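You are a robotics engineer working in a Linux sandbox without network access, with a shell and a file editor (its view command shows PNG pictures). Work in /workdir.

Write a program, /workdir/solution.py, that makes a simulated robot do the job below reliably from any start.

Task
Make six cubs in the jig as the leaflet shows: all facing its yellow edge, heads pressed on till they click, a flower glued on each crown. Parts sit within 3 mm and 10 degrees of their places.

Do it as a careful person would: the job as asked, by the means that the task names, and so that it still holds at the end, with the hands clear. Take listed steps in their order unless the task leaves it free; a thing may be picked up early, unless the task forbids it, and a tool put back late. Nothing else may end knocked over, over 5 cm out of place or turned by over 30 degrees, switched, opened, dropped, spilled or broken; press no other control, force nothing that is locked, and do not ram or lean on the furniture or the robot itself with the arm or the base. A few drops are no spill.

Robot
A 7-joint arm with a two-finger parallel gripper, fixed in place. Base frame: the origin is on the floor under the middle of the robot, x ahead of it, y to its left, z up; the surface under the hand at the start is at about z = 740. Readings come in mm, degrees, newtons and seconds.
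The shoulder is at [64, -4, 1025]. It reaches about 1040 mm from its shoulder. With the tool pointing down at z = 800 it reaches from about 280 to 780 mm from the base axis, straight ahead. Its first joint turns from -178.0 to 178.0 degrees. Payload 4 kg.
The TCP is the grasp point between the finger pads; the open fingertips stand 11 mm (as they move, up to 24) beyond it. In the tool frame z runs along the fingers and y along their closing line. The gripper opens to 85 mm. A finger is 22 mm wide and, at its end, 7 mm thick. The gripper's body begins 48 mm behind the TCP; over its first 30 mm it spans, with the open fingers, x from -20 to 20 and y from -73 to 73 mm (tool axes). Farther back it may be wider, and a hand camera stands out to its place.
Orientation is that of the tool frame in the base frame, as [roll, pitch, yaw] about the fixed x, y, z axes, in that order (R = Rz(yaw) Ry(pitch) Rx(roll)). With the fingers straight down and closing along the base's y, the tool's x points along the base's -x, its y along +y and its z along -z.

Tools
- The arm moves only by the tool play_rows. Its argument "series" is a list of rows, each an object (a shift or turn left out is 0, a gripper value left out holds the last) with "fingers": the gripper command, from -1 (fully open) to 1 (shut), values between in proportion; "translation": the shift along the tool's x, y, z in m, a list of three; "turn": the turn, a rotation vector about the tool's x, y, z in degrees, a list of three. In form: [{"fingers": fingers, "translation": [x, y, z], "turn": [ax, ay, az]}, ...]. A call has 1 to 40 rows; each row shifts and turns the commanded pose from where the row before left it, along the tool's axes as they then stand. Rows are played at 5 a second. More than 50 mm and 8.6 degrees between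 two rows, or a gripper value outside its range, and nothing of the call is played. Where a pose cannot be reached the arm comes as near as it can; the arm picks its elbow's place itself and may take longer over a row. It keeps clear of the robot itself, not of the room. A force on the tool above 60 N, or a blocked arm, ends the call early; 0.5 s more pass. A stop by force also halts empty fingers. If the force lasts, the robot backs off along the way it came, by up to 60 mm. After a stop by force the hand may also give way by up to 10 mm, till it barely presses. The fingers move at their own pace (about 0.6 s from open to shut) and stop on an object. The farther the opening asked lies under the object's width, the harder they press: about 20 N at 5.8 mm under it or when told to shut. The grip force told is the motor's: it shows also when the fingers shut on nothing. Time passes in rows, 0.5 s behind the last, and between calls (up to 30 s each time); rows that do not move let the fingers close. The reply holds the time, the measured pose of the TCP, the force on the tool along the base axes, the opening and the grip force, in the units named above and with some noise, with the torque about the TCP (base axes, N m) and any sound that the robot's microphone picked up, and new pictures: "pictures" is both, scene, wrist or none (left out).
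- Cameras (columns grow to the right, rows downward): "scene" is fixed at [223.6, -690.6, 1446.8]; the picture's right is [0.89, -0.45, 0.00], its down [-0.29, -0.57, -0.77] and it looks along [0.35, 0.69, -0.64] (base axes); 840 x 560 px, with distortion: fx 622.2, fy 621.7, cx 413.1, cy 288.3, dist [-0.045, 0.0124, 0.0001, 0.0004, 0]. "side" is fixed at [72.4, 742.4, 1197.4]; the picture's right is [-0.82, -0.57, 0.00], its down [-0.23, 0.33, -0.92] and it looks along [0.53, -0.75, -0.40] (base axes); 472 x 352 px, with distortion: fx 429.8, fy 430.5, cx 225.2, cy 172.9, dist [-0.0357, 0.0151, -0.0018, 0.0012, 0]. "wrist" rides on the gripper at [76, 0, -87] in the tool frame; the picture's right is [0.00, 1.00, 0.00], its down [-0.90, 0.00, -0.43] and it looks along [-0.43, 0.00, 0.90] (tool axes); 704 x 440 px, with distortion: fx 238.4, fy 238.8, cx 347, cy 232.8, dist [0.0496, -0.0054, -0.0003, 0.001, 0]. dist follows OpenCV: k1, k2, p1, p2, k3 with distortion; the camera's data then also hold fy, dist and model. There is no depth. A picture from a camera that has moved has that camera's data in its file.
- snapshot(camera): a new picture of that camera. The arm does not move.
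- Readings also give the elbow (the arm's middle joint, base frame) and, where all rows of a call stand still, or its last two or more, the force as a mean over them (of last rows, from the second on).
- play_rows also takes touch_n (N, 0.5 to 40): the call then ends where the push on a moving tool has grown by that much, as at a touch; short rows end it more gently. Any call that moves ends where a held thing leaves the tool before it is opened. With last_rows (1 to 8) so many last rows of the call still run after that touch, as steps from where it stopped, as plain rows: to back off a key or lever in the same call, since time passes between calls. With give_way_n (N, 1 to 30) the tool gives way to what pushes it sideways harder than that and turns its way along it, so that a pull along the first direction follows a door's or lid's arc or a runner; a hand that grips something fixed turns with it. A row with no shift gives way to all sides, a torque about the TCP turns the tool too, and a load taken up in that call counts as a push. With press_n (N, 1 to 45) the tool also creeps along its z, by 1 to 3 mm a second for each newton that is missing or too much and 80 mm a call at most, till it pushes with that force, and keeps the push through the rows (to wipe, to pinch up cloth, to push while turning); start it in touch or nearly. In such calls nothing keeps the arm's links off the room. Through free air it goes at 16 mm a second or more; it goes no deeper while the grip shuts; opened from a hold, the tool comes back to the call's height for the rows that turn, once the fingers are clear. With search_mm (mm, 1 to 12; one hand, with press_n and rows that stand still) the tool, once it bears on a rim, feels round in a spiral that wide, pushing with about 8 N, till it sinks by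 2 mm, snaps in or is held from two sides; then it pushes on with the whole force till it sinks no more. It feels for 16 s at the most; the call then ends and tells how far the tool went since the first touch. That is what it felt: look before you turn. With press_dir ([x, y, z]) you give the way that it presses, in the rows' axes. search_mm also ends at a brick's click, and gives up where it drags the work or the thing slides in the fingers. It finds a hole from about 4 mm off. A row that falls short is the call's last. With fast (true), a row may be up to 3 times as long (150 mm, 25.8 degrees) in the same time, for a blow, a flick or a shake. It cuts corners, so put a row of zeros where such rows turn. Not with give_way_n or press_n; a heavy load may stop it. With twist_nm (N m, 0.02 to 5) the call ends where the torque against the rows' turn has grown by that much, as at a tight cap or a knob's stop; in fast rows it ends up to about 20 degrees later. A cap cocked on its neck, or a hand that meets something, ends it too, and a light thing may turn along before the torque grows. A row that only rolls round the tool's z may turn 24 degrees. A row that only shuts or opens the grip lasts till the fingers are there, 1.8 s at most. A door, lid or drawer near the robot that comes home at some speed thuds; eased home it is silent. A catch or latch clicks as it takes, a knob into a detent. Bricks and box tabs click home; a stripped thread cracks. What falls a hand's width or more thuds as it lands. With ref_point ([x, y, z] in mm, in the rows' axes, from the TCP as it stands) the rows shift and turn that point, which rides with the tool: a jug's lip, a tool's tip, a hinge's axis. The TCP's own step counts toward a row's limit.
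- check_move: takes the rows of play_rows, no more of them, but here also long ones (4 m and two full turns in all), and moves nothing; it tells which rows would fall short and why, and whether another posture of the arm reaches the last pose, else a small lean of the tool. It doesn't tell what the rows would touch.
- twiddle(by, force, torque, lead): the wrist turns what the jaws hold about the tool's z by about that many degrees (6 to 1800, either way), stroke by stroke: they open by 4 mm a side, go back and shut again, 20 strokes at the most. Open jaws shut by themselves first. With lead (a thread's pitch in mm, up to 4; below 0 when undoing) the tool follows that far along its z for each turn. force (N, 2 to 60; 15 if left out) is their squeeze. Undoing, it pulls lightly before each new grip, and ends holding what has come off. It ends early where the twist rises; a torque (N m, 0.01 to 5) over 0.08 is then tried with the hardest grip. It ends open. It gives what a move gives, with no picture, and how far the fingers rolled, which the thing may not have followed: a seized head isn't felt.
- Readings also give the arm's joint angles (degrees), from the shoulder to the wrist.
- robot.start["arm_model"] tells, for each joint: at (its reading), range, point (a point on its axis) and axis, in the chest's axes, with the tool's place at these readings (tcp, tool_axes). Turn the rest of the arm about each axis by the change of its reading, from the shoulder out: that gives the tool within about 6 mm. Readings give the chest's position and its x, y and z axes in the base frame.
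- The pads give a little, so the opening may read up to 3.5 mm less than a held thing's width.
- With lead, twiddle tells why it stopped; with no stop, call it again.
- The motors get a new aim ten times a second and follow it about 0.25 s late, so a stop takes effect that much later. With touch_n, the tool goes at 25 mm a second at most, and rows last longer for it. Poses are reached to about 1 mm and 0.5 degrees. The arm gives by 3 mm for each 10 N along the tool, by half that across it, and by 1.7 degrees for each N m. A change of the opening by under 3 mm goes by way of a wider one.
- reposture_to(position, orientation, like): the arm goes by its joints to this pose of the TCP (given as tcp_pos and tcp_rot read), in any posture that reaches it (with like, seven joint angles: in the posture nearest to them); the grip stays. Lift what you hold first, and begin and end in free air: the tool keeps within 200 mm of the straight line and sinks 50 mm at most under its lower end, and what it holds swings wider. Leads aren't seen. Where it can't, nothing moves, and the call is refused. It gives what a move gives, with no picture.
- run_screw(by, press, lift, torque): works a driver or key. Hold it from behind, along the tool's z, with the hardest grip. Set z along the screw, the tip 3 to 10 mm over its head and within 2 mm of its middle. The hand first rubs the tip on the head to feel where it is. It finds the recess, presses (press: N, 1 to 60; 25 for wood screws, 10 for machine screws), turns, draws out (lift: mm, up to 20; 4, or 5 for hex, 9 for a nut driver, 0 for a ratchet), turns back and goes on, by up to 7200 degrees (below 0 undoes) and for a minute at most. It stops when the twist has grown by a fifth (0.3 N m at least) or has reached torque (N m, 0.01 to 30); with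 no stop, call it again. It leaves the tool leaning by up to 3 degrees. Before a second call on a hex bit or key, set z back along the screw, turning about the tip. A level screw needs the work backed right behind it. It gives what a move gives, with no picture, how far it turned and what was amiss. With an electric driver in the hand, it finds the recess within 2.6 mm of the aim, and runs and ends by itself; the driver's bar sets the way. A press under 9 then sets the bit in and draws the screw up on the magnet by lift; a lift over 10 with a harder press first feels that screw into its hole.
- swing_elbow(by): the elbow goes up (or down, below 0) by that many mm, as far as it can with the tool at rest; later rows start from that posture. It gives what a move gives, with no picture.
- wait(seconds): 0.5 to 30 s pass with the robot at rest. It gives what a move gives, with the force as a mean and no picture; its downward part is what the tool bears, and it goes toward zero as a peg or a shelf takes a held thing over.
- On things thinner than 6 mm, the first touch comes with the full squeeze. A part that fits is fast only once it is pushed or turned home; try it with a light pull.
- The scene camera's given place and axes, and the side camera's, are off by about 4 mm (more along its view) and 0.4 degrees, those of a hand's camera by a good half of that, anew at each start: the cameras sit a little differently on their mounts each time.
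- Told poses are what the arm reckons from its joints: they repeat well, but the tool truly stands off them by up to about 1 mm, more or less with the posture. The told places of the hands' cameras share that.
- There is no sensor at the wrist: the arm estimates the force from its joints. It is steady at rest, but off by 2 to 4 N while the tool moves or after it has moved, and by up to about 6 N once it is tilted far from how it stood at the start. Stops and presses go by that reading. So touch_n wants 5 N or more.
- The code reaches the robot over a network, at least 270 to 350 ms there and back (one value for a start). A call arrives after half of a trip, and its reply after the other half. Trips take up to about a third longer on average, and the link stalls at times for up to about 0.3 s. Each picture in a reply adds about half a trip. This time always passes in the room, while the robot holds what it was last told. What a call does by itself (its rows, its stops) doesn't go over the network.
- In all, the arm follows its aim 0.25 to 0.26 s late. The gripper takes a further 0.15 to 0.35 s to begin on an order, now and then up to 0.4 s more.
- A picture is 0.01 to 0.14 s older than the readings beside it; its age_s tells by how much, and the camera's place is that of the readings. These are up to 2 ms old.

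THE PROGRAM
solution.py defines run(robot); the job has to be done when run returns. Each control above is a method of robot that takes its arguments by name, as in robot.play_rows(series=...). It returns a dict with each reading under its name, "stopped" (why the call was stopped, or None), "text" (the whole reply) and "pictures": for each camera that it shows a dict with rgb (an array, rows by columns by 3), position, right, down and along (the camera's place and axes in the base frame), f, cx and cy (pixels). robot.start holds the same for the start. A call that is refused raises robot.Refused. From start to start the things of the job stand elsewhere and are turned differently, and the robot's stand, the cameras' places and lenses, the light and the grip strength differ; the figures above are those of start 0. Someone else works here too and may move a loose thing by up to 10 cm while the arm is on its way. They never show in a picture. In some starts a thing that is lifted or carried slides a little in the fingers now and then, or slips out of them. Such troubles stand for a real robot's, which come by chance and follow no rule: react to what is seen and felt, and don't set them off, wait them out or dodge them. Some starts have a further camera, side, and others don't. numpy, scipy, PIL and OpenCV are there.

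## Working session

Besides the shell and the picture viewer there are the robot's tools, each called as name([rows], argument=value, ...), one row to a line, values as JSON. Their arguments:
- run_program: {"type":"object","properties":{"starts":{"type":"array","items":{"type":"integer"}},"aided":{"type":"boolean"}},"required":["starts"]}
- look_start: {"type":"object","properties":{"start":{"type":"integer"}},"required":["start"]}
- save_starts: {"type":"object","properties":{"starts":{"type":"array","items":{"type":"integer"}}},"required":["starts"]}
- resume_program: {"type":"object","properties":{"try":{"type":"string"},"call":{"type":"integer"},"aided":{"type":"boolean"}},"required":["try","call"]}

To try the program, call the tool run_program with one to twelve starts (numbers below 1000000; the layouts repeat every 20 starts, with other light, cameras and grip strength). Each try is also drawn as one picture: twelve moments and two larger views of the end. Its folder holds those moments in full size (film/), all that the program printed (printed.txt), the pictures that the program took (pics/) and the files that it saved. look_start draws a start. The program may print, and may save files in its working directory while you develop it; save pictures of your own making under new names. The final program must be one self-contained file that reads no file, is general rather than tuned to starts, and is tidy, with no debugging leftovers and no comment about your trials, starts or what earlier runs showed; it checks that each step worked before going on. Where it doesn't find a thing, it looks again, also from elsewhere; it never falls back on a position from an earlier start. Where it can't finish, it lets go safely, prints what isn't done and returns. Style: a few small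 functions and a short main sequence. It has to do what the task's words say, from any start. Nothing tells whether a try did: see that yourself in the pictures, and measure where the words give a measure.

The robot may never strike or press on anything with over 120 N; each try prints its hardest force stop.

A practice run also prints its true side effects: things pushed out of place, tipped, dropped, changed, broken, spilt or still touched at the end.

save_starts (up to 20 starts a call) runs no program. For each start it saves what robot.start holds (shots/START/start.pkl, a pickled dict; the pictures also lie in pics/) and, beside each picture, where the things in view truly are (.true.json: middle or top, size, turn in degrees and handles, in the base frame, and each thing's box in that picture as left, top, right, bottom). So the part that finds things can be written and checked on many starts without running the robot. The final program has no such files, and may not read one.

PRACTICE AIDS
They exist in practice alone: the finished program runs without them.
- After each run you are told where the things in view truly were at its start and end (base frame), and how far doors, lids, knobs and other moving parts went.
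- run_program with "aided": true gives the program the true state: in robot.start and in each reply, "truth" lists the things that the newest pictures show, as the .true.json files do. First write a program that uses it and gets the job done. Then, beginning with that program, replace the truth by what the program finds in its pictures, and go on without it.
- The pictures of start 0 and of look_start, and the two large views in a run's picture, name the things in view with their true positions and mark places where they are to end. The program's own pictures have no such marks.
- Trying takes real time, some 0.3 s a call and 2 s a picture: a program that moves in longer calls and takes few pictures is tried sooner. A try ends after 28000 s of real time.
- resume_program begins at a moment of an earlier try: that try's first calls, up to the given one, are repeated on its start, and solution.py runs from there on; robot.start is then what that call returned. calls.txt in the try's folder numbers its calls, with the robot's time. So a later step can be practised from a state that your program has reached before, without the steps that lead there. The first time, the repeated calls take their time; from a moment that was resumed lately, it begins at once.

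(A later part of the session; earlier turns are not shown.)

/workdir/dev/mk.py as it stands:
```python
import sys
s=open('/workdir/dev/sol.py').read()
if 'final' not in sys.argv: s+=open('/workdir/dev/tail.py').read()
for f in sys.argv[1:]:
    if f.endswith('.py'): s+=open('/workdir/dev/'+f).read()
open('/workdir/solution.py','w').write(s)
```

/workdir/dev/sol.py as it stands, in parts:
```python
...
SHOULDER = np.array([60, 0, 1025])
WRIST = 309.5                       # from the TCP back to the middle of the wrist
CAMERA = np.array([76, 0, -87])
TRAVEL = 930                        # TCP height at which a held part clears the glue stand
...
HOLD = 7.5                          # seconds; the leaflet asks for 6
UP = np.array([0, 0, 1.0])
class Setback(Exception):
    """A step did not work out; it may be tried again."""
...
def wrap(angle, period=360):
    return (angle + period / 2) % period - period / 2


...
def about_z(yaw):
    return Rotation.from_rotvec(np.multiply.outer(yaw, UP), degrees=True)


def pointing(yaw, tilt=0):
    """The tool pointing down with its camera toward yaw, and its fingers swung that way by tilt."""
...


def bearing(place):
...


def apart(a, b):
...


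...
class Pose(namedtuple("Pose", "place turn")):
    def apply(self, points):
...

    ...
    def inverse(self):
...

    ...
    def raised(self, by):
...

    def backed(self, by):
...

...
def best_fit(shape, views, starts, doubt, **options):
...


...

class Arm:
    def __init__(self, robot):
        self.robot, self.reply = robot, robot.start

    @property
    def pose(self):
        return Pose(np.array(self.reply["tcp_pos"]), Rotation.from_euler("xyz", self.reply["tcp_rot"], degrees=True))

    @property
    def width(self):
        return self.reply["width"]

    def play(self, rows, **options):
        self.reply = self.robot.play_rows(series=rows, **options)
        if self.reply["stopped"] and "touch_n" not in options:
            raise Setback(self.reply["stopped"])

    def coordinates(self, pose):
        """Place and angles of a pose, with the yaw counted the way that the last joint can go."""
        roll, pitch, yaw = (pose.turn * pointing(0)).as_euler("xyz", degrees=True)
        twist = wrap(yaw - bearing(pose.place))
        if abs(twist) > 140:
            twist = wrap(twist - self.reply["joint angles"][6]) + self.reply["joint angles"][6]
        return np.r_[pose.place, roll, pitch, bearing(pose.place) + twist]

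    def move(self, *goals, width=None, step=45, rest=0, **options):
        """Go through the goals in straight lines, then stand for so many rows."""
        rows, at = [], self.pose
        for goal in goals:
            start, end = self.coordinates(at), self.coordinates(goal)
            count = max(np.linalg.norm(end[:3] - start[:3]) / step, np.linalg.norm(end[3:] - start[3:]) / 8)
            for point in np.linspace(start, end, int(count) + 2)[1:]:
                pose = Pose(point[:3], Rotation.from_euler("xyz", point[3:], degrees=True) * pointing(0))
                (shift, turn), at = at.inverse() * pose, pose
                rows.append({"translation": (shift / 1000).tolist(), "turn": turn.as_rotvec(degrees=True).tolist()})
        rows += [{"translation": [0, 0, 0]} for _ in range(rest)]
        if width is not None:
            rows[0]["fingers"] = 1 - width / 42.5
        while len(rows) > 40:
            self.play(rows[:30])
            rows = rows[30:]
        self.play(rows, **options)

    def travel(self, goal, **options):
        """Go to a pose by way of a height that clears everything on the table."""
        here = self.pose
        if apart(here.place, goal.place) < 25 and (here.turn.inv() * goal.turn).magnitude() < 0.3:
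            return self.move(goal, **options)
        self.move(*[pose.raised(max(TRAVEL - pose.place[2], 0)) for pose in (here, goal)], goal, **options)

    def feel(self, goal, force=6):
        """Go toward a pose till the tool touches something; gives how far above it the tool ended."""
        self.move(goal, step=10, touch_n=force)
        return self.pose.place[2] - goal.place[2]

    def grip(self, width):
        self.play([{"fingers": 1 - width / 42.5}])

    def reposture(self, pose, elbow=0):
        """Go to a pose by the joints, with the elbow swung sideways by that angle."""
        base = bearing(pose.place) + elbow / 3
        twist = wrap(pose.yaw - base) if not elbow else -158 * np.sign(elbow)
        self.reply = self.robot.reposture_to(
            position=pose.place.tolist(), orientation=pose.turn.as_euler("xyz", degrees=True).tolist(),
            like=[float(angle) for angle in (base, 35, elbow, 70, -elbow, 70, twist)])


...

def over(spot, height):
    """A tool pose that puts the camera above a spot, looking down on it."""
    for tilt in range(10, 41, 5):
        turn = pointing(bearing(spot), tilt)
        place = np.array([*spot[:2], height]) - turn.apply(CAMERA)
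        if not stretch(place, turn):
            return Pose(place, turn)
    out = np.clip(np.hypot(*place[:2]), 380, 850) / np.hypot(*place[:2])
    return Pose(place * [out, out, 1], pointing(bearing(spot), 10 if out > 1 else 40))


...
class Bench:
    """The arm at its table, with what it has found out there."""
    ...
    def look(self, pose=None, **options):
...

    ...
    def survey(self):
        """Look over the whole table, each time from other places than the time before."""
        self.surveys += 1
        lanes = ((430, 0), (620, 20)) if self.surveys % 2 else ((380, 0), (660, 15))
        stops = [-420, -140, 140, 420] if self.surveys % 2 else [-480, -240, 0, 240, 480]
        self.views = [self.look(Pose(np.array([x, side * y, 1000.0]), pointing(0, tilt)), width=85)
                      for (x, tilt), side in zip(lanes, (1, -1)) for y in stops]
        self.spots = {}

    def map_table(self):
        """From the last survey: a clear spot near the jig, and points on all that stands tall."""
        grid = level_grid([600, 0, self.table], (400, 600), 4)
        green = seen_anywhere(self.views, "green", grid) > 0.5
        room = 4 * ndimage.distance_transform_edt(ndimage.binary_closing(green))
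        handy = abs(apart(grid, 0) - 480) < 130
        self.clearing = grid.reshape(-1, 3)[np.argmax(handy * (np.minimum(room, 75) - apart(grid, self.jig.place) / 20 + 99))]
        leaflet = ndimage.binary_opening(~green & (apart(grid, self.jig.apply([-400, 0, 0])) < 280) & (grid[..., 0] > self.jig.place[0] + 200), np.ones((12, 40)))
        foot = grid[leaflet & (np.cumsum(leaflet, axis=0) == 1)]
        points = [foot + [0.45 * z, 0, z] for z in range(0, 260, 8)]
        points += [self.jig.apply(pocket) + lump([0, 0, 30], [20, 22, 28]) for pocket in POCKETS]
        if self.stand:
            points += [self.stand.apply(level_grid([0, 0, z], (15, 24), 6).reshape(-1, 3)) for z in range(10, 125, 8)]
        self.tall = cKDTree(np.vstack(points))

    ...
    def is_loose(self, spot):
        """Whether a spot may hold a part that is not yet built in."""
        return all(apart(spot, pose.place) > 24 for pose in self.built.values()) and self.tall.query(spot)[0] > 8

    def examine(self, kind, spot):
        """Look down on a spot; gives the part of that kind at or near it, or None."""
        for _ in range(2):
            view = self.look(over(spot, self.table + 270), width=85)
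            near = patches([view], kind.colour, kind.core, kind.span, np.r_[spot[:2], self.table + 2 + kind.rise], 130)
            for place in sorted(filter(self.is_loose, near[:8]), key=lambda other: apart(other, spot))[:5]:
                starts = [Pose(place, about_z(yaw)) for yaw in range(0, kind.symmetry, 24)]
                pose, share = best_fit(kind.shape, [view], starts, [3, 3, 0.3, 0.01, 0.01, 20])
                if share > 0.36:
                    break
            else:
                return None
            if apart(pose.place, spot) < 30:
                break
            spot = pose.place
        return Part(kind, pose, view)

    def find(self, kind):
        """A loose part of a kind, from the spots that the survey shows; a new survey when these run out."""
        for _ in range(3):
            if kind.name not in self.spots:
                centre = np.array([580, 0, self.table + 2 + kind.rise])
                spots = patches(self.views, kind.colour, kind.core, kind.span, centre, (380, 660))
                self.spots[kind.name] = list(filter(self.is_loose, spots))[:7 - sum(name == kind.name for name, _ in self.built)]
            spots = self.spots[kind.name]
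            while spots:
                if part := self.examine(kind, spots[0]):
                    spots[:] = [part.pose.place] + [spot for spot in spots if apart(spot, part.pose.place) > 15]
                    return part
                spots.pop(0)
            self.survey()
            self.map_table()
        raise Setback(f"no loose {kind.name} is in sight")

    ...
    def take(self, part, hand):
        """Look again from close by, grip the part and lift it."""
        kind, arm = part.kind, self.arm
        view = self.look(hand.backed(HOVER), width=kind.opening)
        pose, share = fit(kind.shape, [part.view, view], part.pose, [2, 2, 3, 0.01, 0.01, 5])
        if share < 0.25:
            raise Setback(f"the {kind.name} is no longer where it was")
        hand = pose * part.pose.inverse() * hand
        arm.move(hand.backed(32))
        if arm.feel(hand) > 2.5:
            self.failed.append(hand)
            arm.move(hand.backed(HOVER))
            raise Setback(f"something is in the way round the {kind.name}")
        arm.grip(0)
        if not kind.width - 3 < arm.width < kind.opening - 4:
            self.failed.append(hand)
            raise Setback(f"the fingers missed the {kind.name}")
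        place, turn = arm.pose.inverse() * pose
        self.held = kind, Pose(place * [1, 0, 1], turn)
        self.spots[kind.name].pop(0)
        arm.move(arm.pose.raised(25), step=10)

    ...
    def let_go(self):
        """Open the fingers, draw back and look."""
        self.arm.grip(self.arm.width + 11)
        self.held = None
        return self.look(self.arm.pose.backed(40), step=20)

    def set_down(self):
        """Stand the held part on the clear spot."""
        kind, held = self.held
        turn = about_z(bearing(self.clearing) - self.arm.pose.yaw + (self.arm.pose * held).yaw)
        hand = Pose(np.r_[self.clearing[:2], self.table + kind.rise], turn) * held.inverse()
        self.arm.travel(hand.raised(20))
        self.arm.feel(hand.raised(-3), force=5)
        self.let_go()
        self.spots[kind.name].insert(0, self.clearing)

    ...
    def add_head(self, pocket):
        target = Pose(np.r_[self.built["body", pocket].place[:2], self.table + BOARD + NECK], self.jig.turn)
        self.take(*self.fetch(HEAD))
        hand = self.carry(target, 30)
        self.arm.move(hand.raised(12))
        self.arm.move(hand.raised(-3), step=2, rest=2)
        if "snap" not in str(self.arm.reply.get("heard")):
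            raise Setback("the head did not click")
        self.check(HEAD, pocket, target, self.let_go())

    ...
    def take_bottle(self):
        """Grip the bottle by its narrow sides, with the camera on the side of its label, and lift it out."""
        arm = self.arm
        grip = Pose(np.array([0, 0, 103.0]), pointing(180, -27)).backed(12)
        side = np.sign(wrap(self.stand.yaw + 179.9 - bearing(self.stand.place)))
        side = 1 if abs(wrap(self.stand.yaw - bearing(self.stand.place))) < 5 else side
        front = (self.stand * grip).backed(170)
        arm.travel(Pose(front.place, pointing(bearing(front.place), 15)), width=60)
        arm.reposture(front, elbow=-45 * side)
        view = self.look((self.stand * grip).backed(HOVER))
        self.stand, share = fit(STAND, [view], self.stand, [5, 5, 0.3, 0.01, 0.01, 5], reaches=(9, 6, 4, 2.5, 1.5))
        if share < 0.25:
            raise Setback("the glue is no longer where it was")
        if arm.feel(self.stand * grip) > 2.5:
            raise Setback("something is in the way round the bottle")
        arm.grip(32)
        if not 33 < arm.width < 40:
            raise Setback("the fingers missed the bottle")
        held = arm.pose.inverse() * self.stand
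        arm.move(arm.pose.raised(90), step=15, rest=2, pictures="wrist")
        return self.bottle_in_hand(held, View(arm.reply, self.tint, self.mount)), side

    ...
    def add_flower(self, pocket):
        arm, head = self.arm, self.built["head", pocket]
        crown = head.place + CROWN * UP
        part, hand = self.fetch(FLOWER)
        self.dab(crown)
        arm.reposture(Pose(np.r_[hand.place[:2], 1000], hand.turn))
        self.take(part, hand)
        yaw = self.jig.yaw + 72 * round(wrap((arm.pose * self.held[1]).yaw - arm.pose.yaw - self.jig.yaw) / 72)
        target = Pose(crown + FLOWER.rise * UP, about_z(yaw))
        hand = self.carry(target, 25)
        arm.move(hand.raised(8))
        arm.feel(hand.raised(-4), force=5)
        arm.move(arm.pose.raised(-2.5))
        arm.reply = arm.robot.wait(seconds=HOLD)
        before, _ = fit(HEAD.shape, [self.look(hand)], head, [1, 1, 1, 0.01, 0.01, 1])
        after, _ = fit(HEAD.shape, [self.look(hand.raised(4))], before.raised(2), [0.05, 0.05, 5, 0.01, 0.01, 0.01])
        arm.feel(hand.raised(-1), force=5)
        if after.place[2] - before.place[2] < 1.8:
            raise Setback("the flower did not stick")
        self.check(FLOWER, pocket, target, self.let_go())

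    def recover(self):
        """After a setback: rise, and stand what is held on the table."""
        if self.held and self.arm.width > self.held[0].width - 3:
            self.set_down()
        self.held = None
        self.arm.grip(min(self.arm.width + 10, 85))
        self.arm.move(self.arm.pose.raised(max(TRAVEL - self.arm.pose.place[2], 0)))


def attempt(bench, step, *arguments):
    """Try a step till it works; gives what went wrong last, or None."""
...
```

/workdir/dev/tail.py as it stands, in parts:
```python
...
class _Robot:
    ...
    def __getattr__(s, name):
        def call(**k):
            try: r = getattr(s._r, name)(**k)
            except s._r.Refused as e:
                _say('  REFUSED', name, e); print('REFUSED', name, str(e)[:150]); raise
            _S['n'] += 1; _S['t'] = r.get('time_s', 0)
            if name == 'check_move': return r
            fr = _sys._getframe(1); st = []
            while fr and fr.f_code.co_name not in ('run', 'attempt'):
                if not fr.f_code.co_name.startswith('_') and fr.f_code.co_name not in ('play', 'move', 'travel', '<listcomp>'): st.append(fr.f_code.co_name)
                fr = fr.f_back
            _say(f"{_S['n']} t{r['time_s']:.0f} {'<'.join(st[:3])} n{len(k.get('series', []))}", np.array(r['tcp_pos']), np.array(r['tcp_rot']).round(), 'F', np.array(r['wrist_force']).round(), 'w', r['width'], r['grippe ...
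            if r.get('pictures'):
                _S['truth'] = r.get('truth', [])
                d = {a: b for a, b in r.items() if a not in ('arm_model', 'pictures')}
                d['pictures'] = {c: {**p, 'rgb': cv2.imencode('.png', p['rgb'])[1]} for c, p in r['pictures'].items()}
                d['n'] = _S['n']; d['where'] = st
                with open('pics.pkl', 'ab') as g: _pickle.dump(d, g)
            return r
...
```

```bash
cd /workdir/runs/014_start0; cut -c1-200 dbg.txt | sed -n 131,330p | grep -v "grip<\| n1 " | sed 's/{.mean force.*//' | sed 's/stopped in row.*/STOP/'
```

```text
93 t237 look<take<add_body n7 [610.7 179.4 842.9] [180.   0.  19.] F [ 1. -1. -0.] w 24.5 0.0 q [-2, 55, -44, 71, 38, 68, -24]  
    fit take body [610.8 179.1 755.5] yaw -71.5 lean 0.0 share 0.53 | true [610.0, 178.0, 755.0] yaw -71 tilt 0 err [1.1 0.  0.5] -0
95 t240 feel<take<add_body n4 [611.  179.3 785.5] [180.   0.  19.] F [ 1. -2.  1.] w 24.5 0.0 q [-1, 59, -41, 74, 40, 60, -26]  
97 t243 take<add_body n3 [611.4 178.3 811. ] [180.   0.  19.] F [-0. -2. -1.] w 8.8 19.5 q [-1, 57, -41, 73, 39, 63, -25]  
98 t248 look<carry<add_body n22 [656.8 104.2 825.4] [180.   0. -90.] F [-1. -2.  2.] w 8.8 19.0 q [0, 54, -21, 65, 18, 63, -111]  
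    fit carry body [657.5 105.7 793.5] yaw -175.1 lean 0.2 share 0.51 | true [656.0, 105.0, 793.0] yaw -175 tilt 0 err [0.4 0.6 0.5] -0
100 t252 feel<add_body n2 [656.9 103.4 801.4] [180.  -0. -94.] F [-0. -2.  1.] w 8.8 20.1 q [0, 55, -19, 66, 18, 61, -115] STOP
102 t255 look<let_go<add_body n5 [656.6 102.9 841.8] [180.   0. -94.] F [-1. -1.  1.] w 19.5 0.1 q [0, 52, -19, 65, 16, 65, -114]  
    fit check body [657.3 105.3 769.1] yaw -179.7 lean 0.0 share 0.53 | true [656.0, 105.0, 769.0] yaw -180 tilt 0 err [0.2 0.3 0.1] 0
103 t260 look<survey n20 [ 380.  -480.2  999.6] [-180.    0.   -0.] F [ 0. -1.  2.] w 85.2 0.0 q [-74, 45, -44, 57, 30, 87, 38]  
104 t263 look<survey n10 [ 379.6 -239.9  999.8] [-180.    0.   -0.] F [-0. -2.  2.] w 85.2 0.1 q [-74, 22, -51, 96, 18, 70, 18]  
105 t266 look<survey n10 [ 379.1   -0.3 1000.6] [-180.    0.    0.] F [-1. -1.  0.] w 85.2 0.2 q [-52, 11, -60, 109, 10, 65, -11]  
106 t269 look<survey n10 [380.1 240.7 999.9] [-180.    0.   -0.] F [ 0. -1.  2.] w 85.2 0.0 q [-3, 24, -56, 96, 21, 70, -58]  
107 t272 look<survey n10 [379.8 479.9 999.2] [180.  -0.   0.] F [-2. -1. -1.] w 85.2 0.2 q [37, 46, -46, 57, 32, 87, -75]  
108 t275 look<survey n11 [618.  477.4 999.8] [-180.  -13.   -0.] F [-1. -1.  1.] w 85.2 0.1 q [44, 68, -33, 1, 42, 101, -42]  {'out of reach, approached as far as the arm can': 'row 8 (row 8: joint 4 
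109 t279 look<survey n10 [660.1 239.8 999.4] [180. -15.   0.] F [-3. -1.  3.] w 85.2 0.2 q [6, 44, -41, 60, 38, 73, -44]  
110 t282 look<survey n10 [ 660.5    0.  1000.1] [180. -15.   0.] F [-1. -2.  2.] w 85.2 0.1 q [-24, 38, -46, 73, 33, 65, -22]  
111 t285 look<survey n10 [ 659.5 -239.8  999.3] [180. -15.   0.] F [-1. -2.  2.] w 85.2 0.1 q [-45, 46, -49, 60, 32, 70, 4]  
112 t288 look<survey n10 [ 658.  -447.7  997.9] [-180.  -16.   -0.] F [-2. -2.  1.] w 85.2 0.1 q [-41, 68, -43, 1, 32, 98, 37]  {'out of reach, approached as far as the arm can': 'row 7 (row 7: joint 
113 t292 look<examine<find n9 [ 597.  -379.1  911.4] [180. -10. -32.] F [-0. -2.  1.] w 85.2 0.0 q [-51, 51, -36, 61, 31, 65, -14]  
    fit examine head [ 646.3 -412.2  756.1] yaw -128.7 lean 0.0 share 0.72 | true [645.0, -414.0, 754.0] yaw -128 tilt 0 err [0.6 1.  2.1] -1
    choose_grip [(array([ 646.9, -412.6,  772.9]), np.float64(-32.7), 8), np.False_]
114 t295 look<take<fetch n8 [ 639.3 -408.5  827.6] [180.  -8. -33.] F [-0. -2.  2.] w 51.2 0.1 q [-46, 64, -34, 46, 33, 68, -11]  
    fit take head [ 646.3 -412.2  753.8] yaw -127.8 lean 0.0 share 0.74 | true [645.0, -414.0, 754.0] yaw -128 tilt 0 err [ 0.7  0.9 -0.2] 0
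116 t299 feel<take<fetch n4 [ 646.5 -413.   771.3] [180.  -8. -31.] F [-2. -2.  3.] w 51.2 0.1 q [-45, 69, -32, 45, 34, 63, -10]  
118 t301 take<fetch<add_head n3 [ 646.4 -413.3  796.4] [180.  -8. -31.] F [-2. -2.  1.] w 34.8 20.3 q [-45, 67, -33, 44, 33, 66, -9]  
119 t307 set_down<fetch<add_head n18 [482.1  39.8 789.8] [180.  -8.   5.] F [-2. -2.  2.] w 34.8 19.7 q [-18, 39, -33, 117, 48, 28, -46]  
120 t309 feel<set_down<fetch n3 [480.3  40.5 771.3] [180.  -8.   5.] F [-1. -3.  3.] w 34.8 20.0 q [-15, 40, -29, 118, 51, 25, -49] STOP
122 t313 look<let_go<set_down n4 [475.   40.9 810.7] [180.  -8.   5.] F [-1. -1.  1.] w 45.5 0.0 q [-19, 36, -36, 117, 44, 31, -43]  
123 t315 look<examine<find n8 [419.7  34.9 911.7] [-180.  -10.    5.] F [-1. -1.  1.] w 85.2 0.1 q [-37, 19, -53, 121, 26, 39, -28]  
    fit examine head [480.1  41.4 756.1] yaw -91.9 lean 0.0 share 0.68 | true [479.0, 40.0, 754.0] yaw -92 tilt 0 err [1.  0.3 2.1] 0
    choose_grip [(array([480.1,  41.4, 771.6]), np.float64(-1.9), 0), np.True_]
124 t318 look<take<add_head n8 [481.   41.6 826.2] [-180.    0.   -2.] F [-2.  0.  3.] w 51.2 0.1 q [-22, 40, -41, 107, 35, 46, -40]  
    fit take head [480.   41.6 754.4] yaw -92.2 lean 0.0 share 0.73 | true [479.0, 40.0, 754.0] yaw -92 tilt 0 err [1.  0.5 0.4] -0
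126 t322 feel<take<add_head n4 [480.7  41.  770. ] [180.   0.  -2.] F [ 1. -1.  2.] w 51.2 0.1 q [-17, 45, -34, 109, 41, 38, -45]  
128 t325 take<add_head n3 [480.2  40.9 794.8] [180.  -0.  -2.] F [-1.  0.  2.] w 34.8 19.7 q [-19, 42, -38, 109, 39, 41, -43]  
129 t330 look<carry<add_head n20 [595.4 -24.7 835.7] [180.  -0. -90.] F [-3. -1. -0.] w 34.8 20.2 q [-14, 45, -20, 83, 18, 55, -101]  
    fit carry head [596.5 -22.7 820.5] yaw -178.9 lean 0.2 share 0.40 | true [595.0, -24.0, 821.0] yaw -180 tilt 1 err [ 0.4  1.3 -0.5] 1
131 t334 add_head n10 [593.5 -25.4 805.6] [180.  -0. -91.] F [-4. -1.  6.] w 34.8 19.7 q [-13, 47, -19, 85, 18, 51, -102]  
133 t338 look<let_go<add_head n5 [594.  -25.6 843.6] [180.  -0. -91.] F [-2. -1. -1.] w 45.5 0.0 q [-14, 43, -19, 83, 16, 55, -101]  
    fit check head [595.5 -24.1 791.1] yaw 179.3 lean 0.0 share 0.68 | true [594.0, -24.0, 791.0] yaw 179 tilt 0 err [ 0.4 -0.1  0.1] 0
134 t342 look<examine<find n16 [437.4 -86.  910.6] [-180.  -10.  -11.] F [-0. -3.  1.] w 85.2 0.1 q [-49, 20, -44, 117, 23, 39, -21]  
    fit examine head [495.  -99.8 756.1] yaw 148.4 lean 0.0 share 0.68 | true [493.0, -100.0, 754.0] yaw 148 tilt 0 err [1.  0.7 2.1] 0
    choose_grip [(array([495. , -99.8, 771.6]), np.float64(58.4), 0), np.True_]
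135 t346 look<take<add_head n15 [ 494.8 -100.1  826.2] [180.   0.  58.] F [-0. -1.  1.] w 51.2 0.1 q [-45, 47, -53, 102, 46, 54, 30]  
    fit take head [495.  -99.9 754.2] yaw 148.1 lean 0.0 share 0.77 | true [493.0, -100.0, 754.0] yaw 148 tilt 0 err [1.1 0.6 0.2] 0
137 t350 feel<take<add_head n4 [ 495.9 -100.   770.1] [-180.   -0.   58.] F [-1.  0.  0.] w 51.2 0.0 q [-42, 52, -47, 104, 51, 48, 27]  
139 t353 take<add_head n3 [ 494.9 -100.2  794.8] [-180.   -0.   58.] F [-1. -2. -1.] w 34.8 19.9 q [-44, 49, -49, 103, 48, 50, 29]  
140 t357 look<carry<add_head n14 [595.1  41.5 836.7] [-180.    0.   90.] F [-1. -0.  2.] w 34.8 19.4 q [-24, 57, -57, 82, 49, 68, 49]  
    fit carry head [597.   40.4 821.1] yaw 178.9 lean 0.5 share 0.28 | true [595.0, 40.0, 822.0] yaw -180 tilt 3 err [ 0.9  0.4 -0.9] -1
142 t361 add_head n10 [592.6  41.4 805.8] [-179.   -0.   91.] F [-3.  0.  6.] w 34.8 20.0 q [-24, 59, -56, 83, 51, 65, 49]  
144 t364 look<let_go<add_head n4 [592.9  41.  843.2] [-179.   -0.   91.] F [-2. -1.  1.] w 45.5 0.0 q [-24, 56, -57, 82, 48, 69, 51]  
    fit check head [595.2  41.3 791.1] yaw -178.9 lean 0.0 share 0.64 | true [593.0, 40.0, 791.0] yaw -179 tilt 0 err [1.1 1.2 0.1] 0
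145 t369 look<examine<find n19 [ 564.4 -168.7  910.9] [-180.  -10.  -17.] F [-1. -2.  1.] w 85.2 0.1 q [-42, 36, -37, 91, 28, 51, -21]  
    fit examine head [ 619.7 -187.7  756.1] yaw -34.2 lean 0.0 share 0.71 | true [620.0, -189.0, 758.0] yaw -34 tilt 0 err [ 0.6  0.7 -1.9] -0
    choose_grip [(array([ 621.4, -185.2,  771.6]), np.float64(55.8), 0), np.True_]
146 t374 look<take<add_head n16 [ 621.3 -185.2  826.3] [180.  -0.  56.] F [ 0. -1.  1.] w 51.2 0.1 q [-40, 59, -49, 70, 44, 68, 46]  
    fit take head [ 619.9 -187.8  757.8] yaw -34.4 lean 0.0 share 0.64 | true [620.0, -189.0, 758.0] yaw -34 tilt 0 err [ 0.8  0.6 -0.2] -0
148 t377 feel<take<add_head n4 [ 621.1 -186.   772.2] [180.  -0.  56.] F [-2. -1.  2.] w 51.2 0.1 q [-40, 63, -47, 72, 47, 63, 44]  
150 t381 take<add_head n3 [ 620.8 -185.5  797.3] [180.  -0.  56.] F [-3. -1. -2.] w 34.8 19.9 q [-40, 61, -48, 71, 45, 66, 45]  
151 t387 look<carry<add_head n27 [596.  101.3 835.4] [180.  -1. -90.] F [-1. -2. -0.] w 34.8 19.7 q [1, 45, -17, 81, 15, 55, -112]  
    fit carry head [597.8 104.9 820.8] yaw -179.5 lean 0.2 share 0.37 | true [596.0, 104.0, 822.0] yaw -180 tilt 1 err [ 0.7  0.9 -1.2] 1
153 t391 add_head n10 [593.5 100.8 804.3] [180.  -0. -90.] F [-2. -1.  3.] w 34.8 19.6 q [1, 47, -16, 83, 15, 51, -112]  
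155 t394 look<let_go<add_head n5 [592.9 100.8 843.5] [-180.   -0.  -90.] F [-1. -2. -1.] w 45.5 0.1 q [0, 44, -18, 82, 16, 56, -113]  
    fit check head [595.2 103.8 791.1] yaw 179.5 lean 0.0 share 0.70 | true [593.0, 103.0, 791.0] yaw -180 tilt 0 err [1.1 0.8 0.1] -0
156 t399 look<examine<find n15 [ 508.6 -331.4  910.7] [180. -10. -33.] F [-1. -2.  1.] w 85.2 0.0 q [-56, 38, -33, 85, 25, 53, -16]  
    fit examine head [ 554.4 -366.   756.1] yaw -79.0 lean 0.0 share 0.66 
    choose_grip [(array([ 554.4, -366. ,  771.6]), np.float64(11.0), 0), np.True_]
157 t403 look<take<add_head n12 [ 554.6 -366.6  826.6] [180.  -0.  11.] F [-2. -2.  0.] w 51.2 0.0 q [-52, 58, -38, 63, 34, 68, 27]  
    fit take head [ 554.5 -366.   753.6] yaw -79.3 lean 0.0 share 0.72 
159 t406 feel<take<add_head n4 [ 554.6 -365.7  768.8] [-180.    0.   11.] F [-4. -1.  2.] w 51.2 0.0 q [-52, 63, -37, 65, 37, 62, 25]  
161 t409 take<add_head n3 [ 554.1 -366.1  794. ] [-180.    0.   11.] F [-2. -1.  0.] w 34.8 19.5 q [-52, 61, -37, 64, 36, 65, 26]  
162 t414 look<carry<add_head n22 [658.  -23.  835.6] [180.  -0. -89.] F [-2. -1.  2.] w 34.8 19.8 q [-10, 51, -17, 67, 15, 62, -97]  
    fit carry head [659.9 -21.3 820.3] yaw -178.1 lean 0.1 share 0.30 
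164 t419 add_head n10 [655.1 -24.6 805. ] [180.  -0. -91.] F [-6.  0.  6.] w 34.8 19.4 q [-10, 53, -16, 69, 15, 59, -98]  
166 t423 look<let_go<add_head n5 [656.5 -24.7 843.1] [-180.    0.  -92.] F [-2. -2.  1.] w 45.5 0.0 q [-10, 50, -16, 68, 14, 63, -98]  
    fit check head [657.2 -24.3 791. ] yaw 178.9 lean 0.0 share 0.65 
167 t427 look<examine<find n14 [ 672.7 -271.8  911.1] [180. -10. -22.] F [-0. -4.  1.] w 85.2 0.0 q [-36, 52, -31, 57, 27, 66, -12]  
    fit examine head [ 725.  -292.1  756.1] yaw -84.3 lean 0.0 share 0.31 
    fit examine head [ 779.  -207.3  756.1] yaw -37.5 lean 0.0 share 0.14 
168 t430 look<examine<find n8 [ 648.7 -133.5  912.5] [-180.  -10.  -12.] F [-2. -1.  0.] w 85.2 0.1 q [-31, 43, -34, 75, 28, 58, -18]  
    fit examine head [ 709.9 -144.5  756.1] yaw -40.8 lean 0.0 share 0.75 | true [710.0, -146.0, 758.0] yaw -41 tilt 0 err [ 0.7  0.8 -1.9] 0
    choose_grip [(array([ 699.9, -153.9,  774. ]), np.float64(43.2), 30), np.False_]
169 t434 look<take<fetch n14 [ 679.9 -172.8  820.6] [-180.  -30.   43.] F [-3. -2.  3.] w 51.2 0.0 q [-54, 66, -58, 74, 33, 46, 49]  
    fit take head [ 709.9 -144.6  757.3] yaw -41.0 lean 0.0 share 0.73 | true [710.0, -146.0, 758.0] yaw -41 tilt 0 err [ 0.8  0.7 -0.7] 0
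171 t437 feel<take<fetch n4 [ 700.3 -154.2  775. ] [180. -30.  43.] F [-2. -4.  3.] w 51.2 0.1 q [-50, 70, -55, 73, 34, 42, 48]  
173 t440 take<fetch<add_head n3 [ 699.9 -154.   799.3] [180. -30.  43.] F [-1. -3.  2.] w 32.0 19.7 q [-51, 68, -56, 73, 33, 43, 47]  
174 t445 set_down<fetch<add_head n14 [466.4  38.  794.6] [179. -30.   5.] F [-2. -4.  2.] w 32.0 19.6 q [29, 36, 31, 143, 32, -30, -36]  
175 t447 feel<set_down<fetch n3 [466.5  39.4 772.1] [180. -30.   5.] F [-1. -5.  2.] w 32.0 19.5 q [29, 42, 31, 144, 29, -37, -34] STOP
177 t452 look<let_go<set_down n5 [446.6  37.8 806.6] [180. -30.   5.] F [-2. -2.  1.] w 43.2 0.1 q [-31, 44, -54, 145, -51, -45, 54]  
178 t455 look<examine<find n9 [419.6  36.  911. ] [180. -10.   4.] F [-1. -1.  1.] w 85.2 0.0 q [-48, 29, -73, 121, -135, -47, 133]  
    fit examine head [480.4  40.9 756.1] yaw -76.9 lean 0.0 share 0.68 | true [480.0, 40.0, 754.0] yaw -77 tilt 0 err [ 0.7 -0.2  2.1] 0
    choose_grip [(array([480.4,  40.9, 771.6]), np.float64(13.1), 0), np.True_]
179 t458 look<take<add_head n8 [480.3  41.2 826.5] [-180.    0.   13.] F [-2. -2.  3.] w 51.2 0.1 q [-32, 49, -61, 107, -127, -56, 140]  
    fit take head [480.5  40.8 754.1] yaw -76.9 lean 0.0 share 0.74 | true [480.0, 40.0, 754.0] yaw -77 tilt 0 err [ 0.7 -0.2  0.1] 0
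181 t462 feel<take<add_head n4 [480.8  41.3 769.5] [-180.    0.   14.] F [-1. -2.  1.] w 51.2 0.1 q [-28, 54, -55, 109, -120, -50, 135]  
183 t465 take<add_head n3 [480.4  41.2 794.5] [-180.    0.   13.] F [-0. -2. -2.] w 34.8 19.8 q [-30, 52, -57, 108, -123, -53, 137]  
184 t470 look<carry<add_head n22 [657.1  38.7 836.2] [180.   0. -90.] F [-3.  0.  2.] w 34.8 19.9 q [-12, 55, -36, 67, -147, -66, 66]  
    fit carry head [658.8  40.4 821. ] yaw -177.1 lean 0.2 share 0.36 | true [657.0, 40.0, 821.0] yaw -179 tilt 3 err [0.7 0.3 0. ] 2
186 t474 add_head n10 [654.9  38.7 805.4] [180.   0. -92.] F [-3. -2.  9.] w 34.8 19.7 q [-12, 57, -35, 69, -147, -63, 63]  
188 t478 look<let_go<add_head n5 [655.2  38.1 842.3] [-180.    0.  -92.] F [-1. -2.  1.] w 45.5 0.1 q [-13, 54, -36, 68, -148, -66, 64]  
    fit check head [656.9  39.7 791. ] yaw 178.3 lean 0.0 share 0.65 | true [655.0, 40.0, 791.0] yaw 178 tilt 0 err [ 0.8 -0.3  0. ] 0
189 t483 look<examine<find n19 [ 689.7 -589.9  896.4] [180. -35. -41.] F [-0. -4.  1.] w 85.2 0.2 q [-55, 69, -48, 36, -125, -50, 164]  
190 t486 look<survey<find n12 [ 579.  -518.   958.6] [180. -20. -24.] F [-1. -3.  2.] w 85.2 0.0 q [-67, 75, -103, 46, -89, -89, 175]  {'out of reach, approached as far as the arm can': 'row 5 (row 5:
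191 t490 look<survey<find n14 [ 431.  -139.9  999.6] [-180.   -0.   -0.] F [-1. -3.  2.] w 85.2 0.0 q [-66, 58, -106, 97, -123, -99, 141]  
192 t493 look<survey<find n11 [ 429.   140.5 1000.1] [180.  -0.   0.] F [-1. -2.  1.] w 85.2 0.0 q [-28, 47, -94, 97, -132, -88, 110]  
193 t497 look<survey<find n11 [ 428.8  419.9 1000.1] [180.   0.   0.] F [-1. -2.  0.] w 85.2 0.0 q [20, 54, -75, 62, -127, -95, 99]  
194 t500 look<survey<find n9 [620.2 420.1 999.8] [-180.  -20.    0.] F [-2. -3.  2.] w 85.2 0.0 q [23, 58, -66, 46, -110, -88, 115]  
195 t503 look<survey<find n11 [ 619.4  140.1 1000.9] [-180.  -20.    0.] F [-2. -2.  2.] w 85.2 0.0 q [-21, 48, -78, 84, -116, -74, 120]  
196 t506 look<survey<find n11 [ 619.  -139.5 1000.6] [180. -20.  -0.] F [-1. -2.  2.] w 85.2 0.0 q [-56, 54, -88, 84, -116, -74, 150]  
197 t509 look<survey<find n11 [ 620.  -340.6 1000. ] [180. -20.  -0.] F [-3. -3.  2.] w 85.2 0.0 q [-61, 76, -116, 62, -88, -99, 175]  {'out of reach, approached as far as the arm can': 'row 7 (row 7:
198 t514 look<examine<find n13 [898.1 -91.5 896.8] [-180.  -30.   -6.] F [-2. -2.  3.] w 85.2 0.0 q [-19, 82, -102, 33, -73, -74, 160]  
199 t516 look<examine<find n5 [897.6 -54.8 897. ] [180. -30.  -3.] F [-1. -4.  1.] w 85.2 0.1 q [-17, 82, -103, 35, -72, -75, 158]  
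200 t520 look<survey<find n19 [ 514.4 -366.2  981.8] [180.  -8.  -1.] F [-2. -4.  2.] w 85.2 0.1 q [-65, 80, -124, 67, -85, -117, 175]  {'out of reach, approached as far as the arm can': 'row 13 (row 
201 t522 look<survey<find n9 [ 380.5 -240.5 1000. ] [-180.    0.    0.] F [-1. -2.  1.] w 85.2 0.0 q [-81, 61, -108, 95, -121, -103, 156]  
202 t526 look<survey<find n10 [380.2   0.1 999.8] [180.   0.  -0.] F [-2. -4.  1.] w 85.2 0.0 q [-58, 46, -105, 109, -135, -87, 123]  
203 t529 look<survey<find n10 [379.4 240.4 999. ] [180.   0.  -0.] F [-1. -1.  2.] w 85.2 0.0 q [-11, 40, -85, 96, -139, -82, 101]  
204 t532 look<survey<find n10 [379.6 479.6 999.7] [180.   0.   0.] F [-2. -2.  2.] w 85.2 0.0 q [32, 53, -68, 57, -131, -94, 96]  
205 t534 look<survey<find n11 [ 612.9  478.3 1000.1] [-180.  -13.    0.] F [-1. -2.  1.] w 85.2 0.1 q [43, 67, -57, 3, -114, -101, 135]  {'out of reach, approached as far as the arm can': 'row 7 (row 
206 t538 look<survey<find n10 [659.8 240.7 999.8] [180. -15.   0.] F [-3. -2.  1.] w 85.2 0.1 q [-1, 54, -71, 59, -116, -85, 125]  
207 t541 look<survey<find n10 [659.3   0.6 999.8] [180. -15.   0.] F [-2. -3.  2.] w 85.2 0.1 q [-33, 53, -79, 73, -118, -80, 142]  
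208 t544 look<survey<find n10 [ 659.8 -240.7  999.3] [180. -15.  -0.] F [-1. -2.  1.] w 85.2 0.0 q [-51, 59, -81, 59, -118, -83, 171]  
209 t547 look<survey<find n10 [ 659.5 -297.   999.6] [180. -15.  -0.] F [-1. -2.  3.] w 85.2 0.0 q [-49, 75, -117, 52, -83, -105, 175]  {'out of reach, approached as far as the arm can': 'row 3 (row 3
210 t552 look<examine<find n13 [897.5 -29.6 896.4] [-180.  -30.   -2.] F [-1. -3.  3.] w 85.2 0.1 q [-15, 82, -104, 35, -72, -76, 158]  
211 t555 look<examine<find n12 [ 672.2 -271.   912.8] [180. -10. -22.] F [-3. -3. -0.] w 85.2 0.0 q [-46, 79, -107, 56, -83, -101, 148]  
    fit examine head [ 721.4 -293.2  756.1] yaw -44.5 lean 0.0 share 0.73 
    choose_grip [(array([ 708.1, -284.7,  773.6]), np.float64(-32.5), 36), np.False_]
212 t558 look<take<fetch n10 [ 681.  -267.5  818.1] [-180.  -36.  -33.] F [-2. -2.  2.] w 51.2 0.0 q [-56, 92, -98, 94, -54, -85, 110]  
    fit take head [ 721.8 -293.4  758.8] yaw -44.7 lean 0.0 share 0.61 
214 t562 feel<take<fetch n4 [ 708.2 -285.7  775.7] [180. -36. -33.] F [-1. -2.  1.] w 51.2 0.1 q [-55, 95, -95, 87, -51, -79, 113]  
216 t565 take<fetch<add_head n3 [ 708.6 -286.   801.9] [-180.  -36.  -33.] F [-0. -4. -0.] w 41.2 20.0 q [-54, 93, -97, 87, -54, -81, 114]  
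217 t570 set_down<fetch<add_head n17 [464.8  38.7 837.1] [180. -35.   5.] F [-1. -3. -1.] w 41.2 19.8 q [-42, 67, -86, 144, -64, -75, 74]  {'out of reach, approached as far as the arm can': 'row 16 (r
218 t571 feel<set_down<fetch n7 [466.4  39.1 826.8] [180. -35.   5.] F [-1. -3.  0.] w 41.2 19.9 q [-41, 70, -85, 145, -62, -78, 74]  {'out of reach, approached as far as the arm can': 'row 2 (row 2: 
220 t574 look<let_go<set_down n4 [462.1  38.7 835.9] [180. -35.   5.] F [-1. -3.  1.] w 52.8 0.1 q [-42, 66, -85, 145, -64, -75, 73]  {'out of reach, approached as far as the arm can': 'row 1 (row 1: 
221 t577 look<examine<find n10 [420.6  35.6 911.5] [180. -10.   5.] F [-2. -2.  2.] w 85.2 0.0 q [-48, 55, -99, 121, -114, -76, 109]  
    fit examine head [524.1 -39.7 756.1] yaw 21.1 lean 0.0 share 0.44 
222 t579 look<examine<find n6 [463.8 -35.6 910.5] [-180.  -10.   -4.] F [-2. -3.  2.] w 85.2 0.1 q [-55, 59, -97, 114, -111, -79, 114]  
    fit examine head [524.6 -39.6 756.1] yaw -165.8 lean 0.0 share 0.47 
    choose_grip [(array([524.6, -39.6, 771.6]), np.float64(-3.8), 0), np.False_]
223 t582 look<take<fetch n8 [524.9 -39.  826.5] [180.  -0.  -4.] F [-1. -3.  3.] w 51.2 0.1 q [-44, 70, -85, 98, -108, -82, 123]  
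    fit take head [524.6 -39.5 756.9] yaw -161.9 lean 0.0 share 0.52 
225 t586 feel<take<fetch n4 [524.5 -39.3 772.5] [-180.    0.    0.] F [-2. -1.  3.] w 51.2 0.0 q [-44, 75, -80, 100, -103, -78, 126]  
227 t589 take<fetch<add_head n3 [524.9 -39.8 798.1] [-180.    0.    0.] F [-2. -2.  1.] w 37.5 19.4 q [-44, 73, -83, 99, -105, -80, 127]  
228 t592 set_down<fetch<add_head n10 [480.3  40.6 789.7] [180.  -0.   5.] F [-2. -2.  3.] w 37.5 19.9 q [-36, 71, -82, 109, -105, -76, 115]  
229 t594 feel<set_down<fetch n3 [480.   40.3 772.7] [-180.   -0.    5.] F [-1. -1.  4.] w 37.5 19.4 q [-36, 72, -80, 109, -103, -75, 114] STOP
231 t597 look<let_go<set_down n5 [480.1  40.1 812.5] [180.  -0.   5.] F [-1. -2. -0.] w 48.5 0.0 q [-37, 68, -83, 108, -108, -77, 117]  
232 t600 look<examine<find n8 [420.7  34.9 911.3] [-180.  -10.    5.] F [-1. -1.  1.] w 85.2 0.1 q [-48, 55, -99, 121, -114, -76, 110]  
    fit examine head [480.1  41.1 756.1] yaw -166.0 lean 0.0 share 0.46 
    choose_grip [(array([480.1,  41.1, 771.6]), np.float64(-76.0), 0), np.True_]
233 t605 look<take<add_head n17 [479.8  40.6 826.9] [-180.   -0.  -76.] F [-2. -1.  1.] w 51.2 0.2 q [-34, 53, -67, 107, -122, -62, 46]  
    fit take head [480.1  41.  757.3] yaw -164.2 lean 0.0 share 0.34 
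235 t608 feel<take<add_head n4 [480.1  40.8 772.6] [-180.   -0.  -74.] F [-1. -1.  2.] w 51.2 0.1 q [-32, 58, -63, 109, -114, -57, 43]  
237 t612 take<add_head n3 [479.8  40.  798.7] [-180.   -0.  -74.] F [-1. -1.  0.] w 33.2 19.4 q [-33, 56, -65, 109, -118, -59, 45]  
238 t615 look<carry<add_head n13 [657.6 104.9 836. ] [-180.   -0.  -90.] F [-2. -1.  0.] w 33.2 20.1 q [-13, 64, -61, 65, -125, -77, 49]  
    fit carry head [658.6 106.3 820.5] yaw -174.3 lean 0.1 share 0.25 
240 t619 add_head n10 [657.3 104.8 815.5] [-180.   -0.  -96.] F [-4. -2. 20.] w 33.2 20.1 q [-13, 65, -59, 66, -124, -74, 42]  
  SETBACK the head did not click
241 t624 set_down<recover n20 [479.2  37.8 779.4] [-180.    0.    5.] F [-3. -3.  1.] w 33.2 20.0 q [-37, 70, -78, 109, -106, -73, 117]  
242 t626 feel<set_down<recover n2 [481.   37.6 772.2] [180.   0.   5.] F [-3. -3.  4.] w 33.2 19.7 q [-36, 70, -77, 109, -105, -72, 116] STOP
244 t629 look<let_go<set_down n5 [480.6  38.3 811.9] [180.   0.   5.] F [-3. -1. -0.] w 44.0 0.0 q [-37, 66, -80, 108, -110, -74, 118]  
```

```bash
cd /workdir/dev; cp sol.py sol_v1.py; python - <<'EOF'
s=open('sol.py').read()
def rep(a,b,n=1):
    global s
    assert s.count(a)==n,(s.count(a),a)
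    s=s.replace(a,b)
rep('''WRIST = 309.5                       # from the TCP back to the middle of the wrist
''','''UPPER_ARM, FOREARM, WRIST = 420.8, 314.3, 309.5     # the last from the wrist's middle to the TCP
''')
a=s.index('class Arm:'); b=s.index('def over(spot')
s=s[:a]+'''class Arm:
    def __init__(self, robot):
        self.robot, self.reply = robot, robot.start
        self.aim = self.pose        # the commanded pose, from which rows count

    @property
    def pose(self):
        return Pose(np.array(self.reply["tcp_pos"]), Rotation.from_euler("xyz", self.reply["tcp_rot"], degrees=True))

    @property
    def width(self):
        return self.reply["width"]

    def call(self, control, aim, **arguments):
        try:
            self.reply = control(**arguments)
        except self.robot.Refused as refusal:
            raise Setback(f"the arm refused a move: {refusal}") from None
        short = any(name.startswith("out of reach") for name in self.reply)
        self.aim = self.pose if short or self.reply["stopped"] else aim
        if self.reply["stopped"] and "touch_n" not in arguments:
            raise Setback(self.reply["stopped"])
        if short and np.linalg.norm(aim.place - self.pose.place) > 3:
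            raise Setback("a place is out of the arm's reach")

    def coordinates(self, pose):
        """Place and angles of a pose, with the yaw counted the way that the last joint can go."""
        roll, pitch, yaw = (pose.turn * pointing(0)).as_euler("xyz", degrees=True)
        twist = wrap(yaw - bearing(pose.place))
        if abs(twist) > 130:
            twist = wrap(twist - self.reply["joint angles"][6]) + self.reply["joint angles"][6]
        return np.r_[pose.place, roll, pitch, bearing(pose.place) + twist]

    def move(self, *goals, width=None, step=45, rest=0, **options):
        """Go through the goals in straight lines, then stand for so many rows."""
        poses = [self.aim]
        for goal in goals:
            start, end = self.coordinates(poses[-1]), self.coordinates(goal)
            count = max(np.linalg.norm(end[:3] - start[:3]) / step, np.linalg.norm(end[3:] - start[3:]) / 8)
            poses += [Pose(point[:3], Rotation.from_euler("xyz", point[3:], degrees=True) * pointing(0))
                      for point in np.linspace(start, end, int(count) + 2)[1:]]
        poses += poses[-1:] * rest
        rows = [{"translation": (shift / 1000).tolist(), "turn": turn.as_rotvec(degrees=True).tolist()}
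                for shift, turn in (before.inverse() * after for before, after in zip(poses, poses[1:]))]
        if width is not None:
            rows[0]["fingers"] = 1 - width / 42.5
        while len(rows) > 40:
            self.call(self.robot.play_rows, poses[30], series=rows[:30])
            rows, poses = rows[30:], poses[30:]
        self.call(self.robot.play_rows, poses[-1], series=rows, **options)

    def travel(self, goal, **options):
        """Go to a pose by way of a height that clears everything on the table."""
        if apart(self.aim.place, goal.place) < 25 and (self.aim.turn.inv() * goal.turn).magnitude() < 0.3:
            return self.move(goal, **options)
        self.move(aloft(self.aim), aloft(goal), goal, **options)

    def feel(self, goal, force=6, step=10):
        """Go toward a pose till the tool touches something; gives how far above it the tool ended."""
        self.move(goal, step=step, touch_n=force)
        return self.pose.place[2] - goal.place[2]

    def grip(self, width):
        self.call(self.robot.play_rows, self.aim, series=[{"fingers": 1 - width / 42.5}])

    def wait(self, seconds):
        self.call(self.robot.wait, self.aim, seconds=seconds)

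    def reposture(self, pose, elbow=0):
        """Go to a pose by the joints, with the elbow swung sideways by that angle."""
        base = bearing(pose.place) + elbow / 3
        twist = wrap(pose.yaw - base) if not elbow else -158 * np.sign(elbow)
        self.call(self.robot.reposture_to, pose, position=pose.place.tolist(),
                  orientation=pose.turn.as_euler("xyz", degrees=True).tolist(),
                  like=[float(angle) for angle in (base, 35, elbow, 70, -elbow, 70, twist)])

    def straighten(self):
        """Get back to the plain posture if the elbow has sunk, or the wrist is flipped or near its stop."""
        _, _, elbow, _, roll, bend, twist = self.reply["joint angles"]
        if abs(elbow) > 65 or abs(roll) > 100 or bend < 0 or abs(twist) > 140:
            here = self.aim.place
            place = np.r_[here[:2] / apart(here, 0) * 520, 1000]
            self.travel(Pose(place, self.aim.turn))
            self.reposture(Pose(place, pointing(bearing(place))))


def aloft(pose):
    return pose.raised(max(TRAVEL - pose.place[2], 0))


def stretch(place, turn):
    """How far a tool pose lies outside of what the arm reaches with ease: too far, too near, or with a straight wrist."""
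    along = turn.apply(UP)
    wrist = place - WRIST * along - SHOULDER
    span, out = np.linalg.norm(wrist, axis=-1), apart(wrist, 0)
    cosine = np.clip((span ** 2 + FOREARM ** 2 - UPPER_ARM ** 2) / (2 * span * FOREARM), -1, 1)
    slope = np.arctan2(wrist[..., 2], out) - np.arccos(cosine)
    bend = (along * wrist)[..., :2].sum(axis=-1) / out * np.sin(slope) - along[..., 2] * np.cos(slope)
    return np.maximum(np.maximum(span - 712, 275 - span), np.maximum(20 - 100 * bend, 0))


'''+s[b:]
rep('''        lanes = ((430, 0), (620, 20)) if self.surveys % 2 else ((380, 0), (660, 15))
        stops = [-420, -140, 140, 420] if self.surveys % 2 else [-480, -240, 0, 240, 480]
''','''        lanes = ((430, 0), (620, 20)) if self.surveys % 2 else ((380, 0), (640, 28))
        stops = [-420, -140, 140, 420] if self.surveys % 2 else [-450, -225, 0, 225, 450]
        self.arm.straighten()
''')
rep('''        points = [foot + [0.45 * z, 0, z] for z in range(0, 260, 8)]
''','''        points = [grid[leaflet] + 15 * UP] + [foot + [0.45 * z, 0, z] for z in range(0, 260, 8)]
''')
rep('''        return all(apart(spot, pose.place) > 24 for pose in self.built.values()) and self.tall.query(spot)[0] > 8
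''','''        built = any(apart(spot, pose.place) < 24 for pose in self.built.values())
        return not built and self.tall.query(spot)[0] > 8 and apart(spot, 0) < 1000
''')
rep('''                pose, share = best_fit(kind.shape, [view], starts, [3, 3, 0.3, 0.01, 0.01, 20])
                if share > 0.36:
''','''                pose, share = best_fit(kind.shape, [view], starts, [5, 5, 0.3, 0.01, 0.01, 20], reaches=(8, 5, 3.5, 2.5, 2, 1.5))
                if share > 0.36:
''')
rep('''        """A loose part of a kind, from the spots that the survey shows; a new survey when these run out."""
''','''        """A loose part of a kind, from the spots that the survey shows; a new survey when these run out."""
        self.arm.straighten()
''')
rep('''        turn = about_z(bearing(self.clearing) - self.arm.pose.yaw + (self.arm.pose * held).yaw)
        hand = Pose(np.r_[self.clearing[:2], self.table + kind.rise], turn) * held.inverse()
        self.arm.travel(hand.raised(20))
        self.arm.feel(hand.raised(-3), force=5)
''','''        yaw = bearing(self.clearing) - self.arm.pose.yaw + (self.arm.pose * held).yaw
        hands = [Pose(np.r_[self.clearing[:2], self.table + kind.rise], about_z(yaw + twist)) * held.inverse()
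                 for twist in (0, -45, 45, -80, 80, -110, 110)]
        hand = min(hands, key=lambda pose: stretch(*pose) + stretch(*pose.backed(40)))
        self.arm.travel(hand.raised(20))
        if self.arm.feel(hand.raised(-3), force=5) > 12:
            raise Setback("the clear spot is taken")
''')
rep('''        self.arm.move(hand.raised(12))
        self.arm.move(hand.raised(-3), step=2, rest=2)
''','''        self.arm.move(hand.raised(14))
        self.arm.feel(hand.raised(-3), force=10, step=2.5)
''')
rep('''        arm.reply = arm.robot.wait(seconds=HOLD)
''','''        arm.wait(HOLD)
''')
rep('''        arm.move(arm.pose.raised(25), step=10)''','''        arm.move(arm.aim.raised(25), step=10)''')
rep('''self.look(self.arm.pose.backed(40), step=20)''','''self.look(self.arm.aim.backed(40), step=20)''')
rep('''arm.move(arm.pose.raised(90), step=15''','''arm.move(arm.aim.raised(90), step=15''')
rep('''arm.move(arm.pose.raised(-2.5))''','''arm.move(arm.aim.raised(-2.5))''')
rep('''        self.arm.move(self.arm.pose.raised(max(TRAVEL - self.arm.pose.place[2], 0)))''','''        self.arm.move(aloft(self.arm.aim))''')
open('sol.py','w').write(s)
t=open('tail.py').read()
t=t.replace("('play', 'move', 'travel', '<listcomp>')","('call', 'move', 'travel', '<listcomp>')")
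t=t.replace("""r['stopped'] or '', {a: b for a, b in r.items() if a not in _KN} or '')""","""('STOP' if 'as much as was asked' in r['stopped'] else r['stopped']) if r['stopped'] else '', {a: b for a, b in r.items() if a not in _KN and a != 'mean force'} or '')""")
open('tail.py','w').write(t)
open('two.py','w').write('''

def _run(robot):
    bench = Bench(robot)
    attempt(bench, bench.get_bearings)
    for add in (bench.add_body, bench.add_head, bench.add_flower):
        for pocket in (1, 5):
            if trouble := attempt(bench, add, pocket):
                return print("Not done:", add.__name__, pocket, trouble)
''')
EOF
python mk.py two.py; python - <<'EOF'
import sys; sys.path.insert(0,'/workdir/dev')
from sol import *
for lanes,stops in ((((430, 0), (620, 20)),[420,140]),(((380, 0), (640, 28)),[450,225,0])):
    for x,t in lanes:
        print([round(float(stretch(np.array([x,y,1000.]),pointing(0,t))),1) for y in stops])
for r in range(260,1000,40):
    p=over(np.array([r,0,750.]),1010); print(r,p.place.round(),round(180-p.lean),stretch(*p))
EOF
```

```text
[0.0, 0.0]
[0.0, 0.0]
[0.0, 0.0, 0.0]
[0.0, 0.0, 0.0]
260 [380.  -0. 895.] 10 0.0
300 [380.  -0. 895.] 10 0.0
340 [380.  -0. 895.] 10 0.0
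380 [320.  -0. 911.] 10 0.0
420 [360.  -0. 911.] 10 0.0
460 [400.  -0. 911.] 10 0.0
500 [440.  -0. 911.] 10 0.0
540 [480.  -0. 911.] 10 0.0
580 [520.  -0. 911.] 10 0.0
620 [560.  -0. 911.] 10 0.0
660 [600.  -0. 911.] 10 0.0
700 [640.  -0. 911.] 10 0.0
740 [680.  -0. 911.] 10 0.0
780 [720.  -0. 911.] 10 0.0
820 [760.  -0. 911.] 10 0.0
860 [809.  -0. 906.] 15 0.0
900 [868.  -0. 899.] 25 0.0
940 [928.  -0. 895.] 35 0.0
980 [850.  -0. 895.] 40 0.0
```

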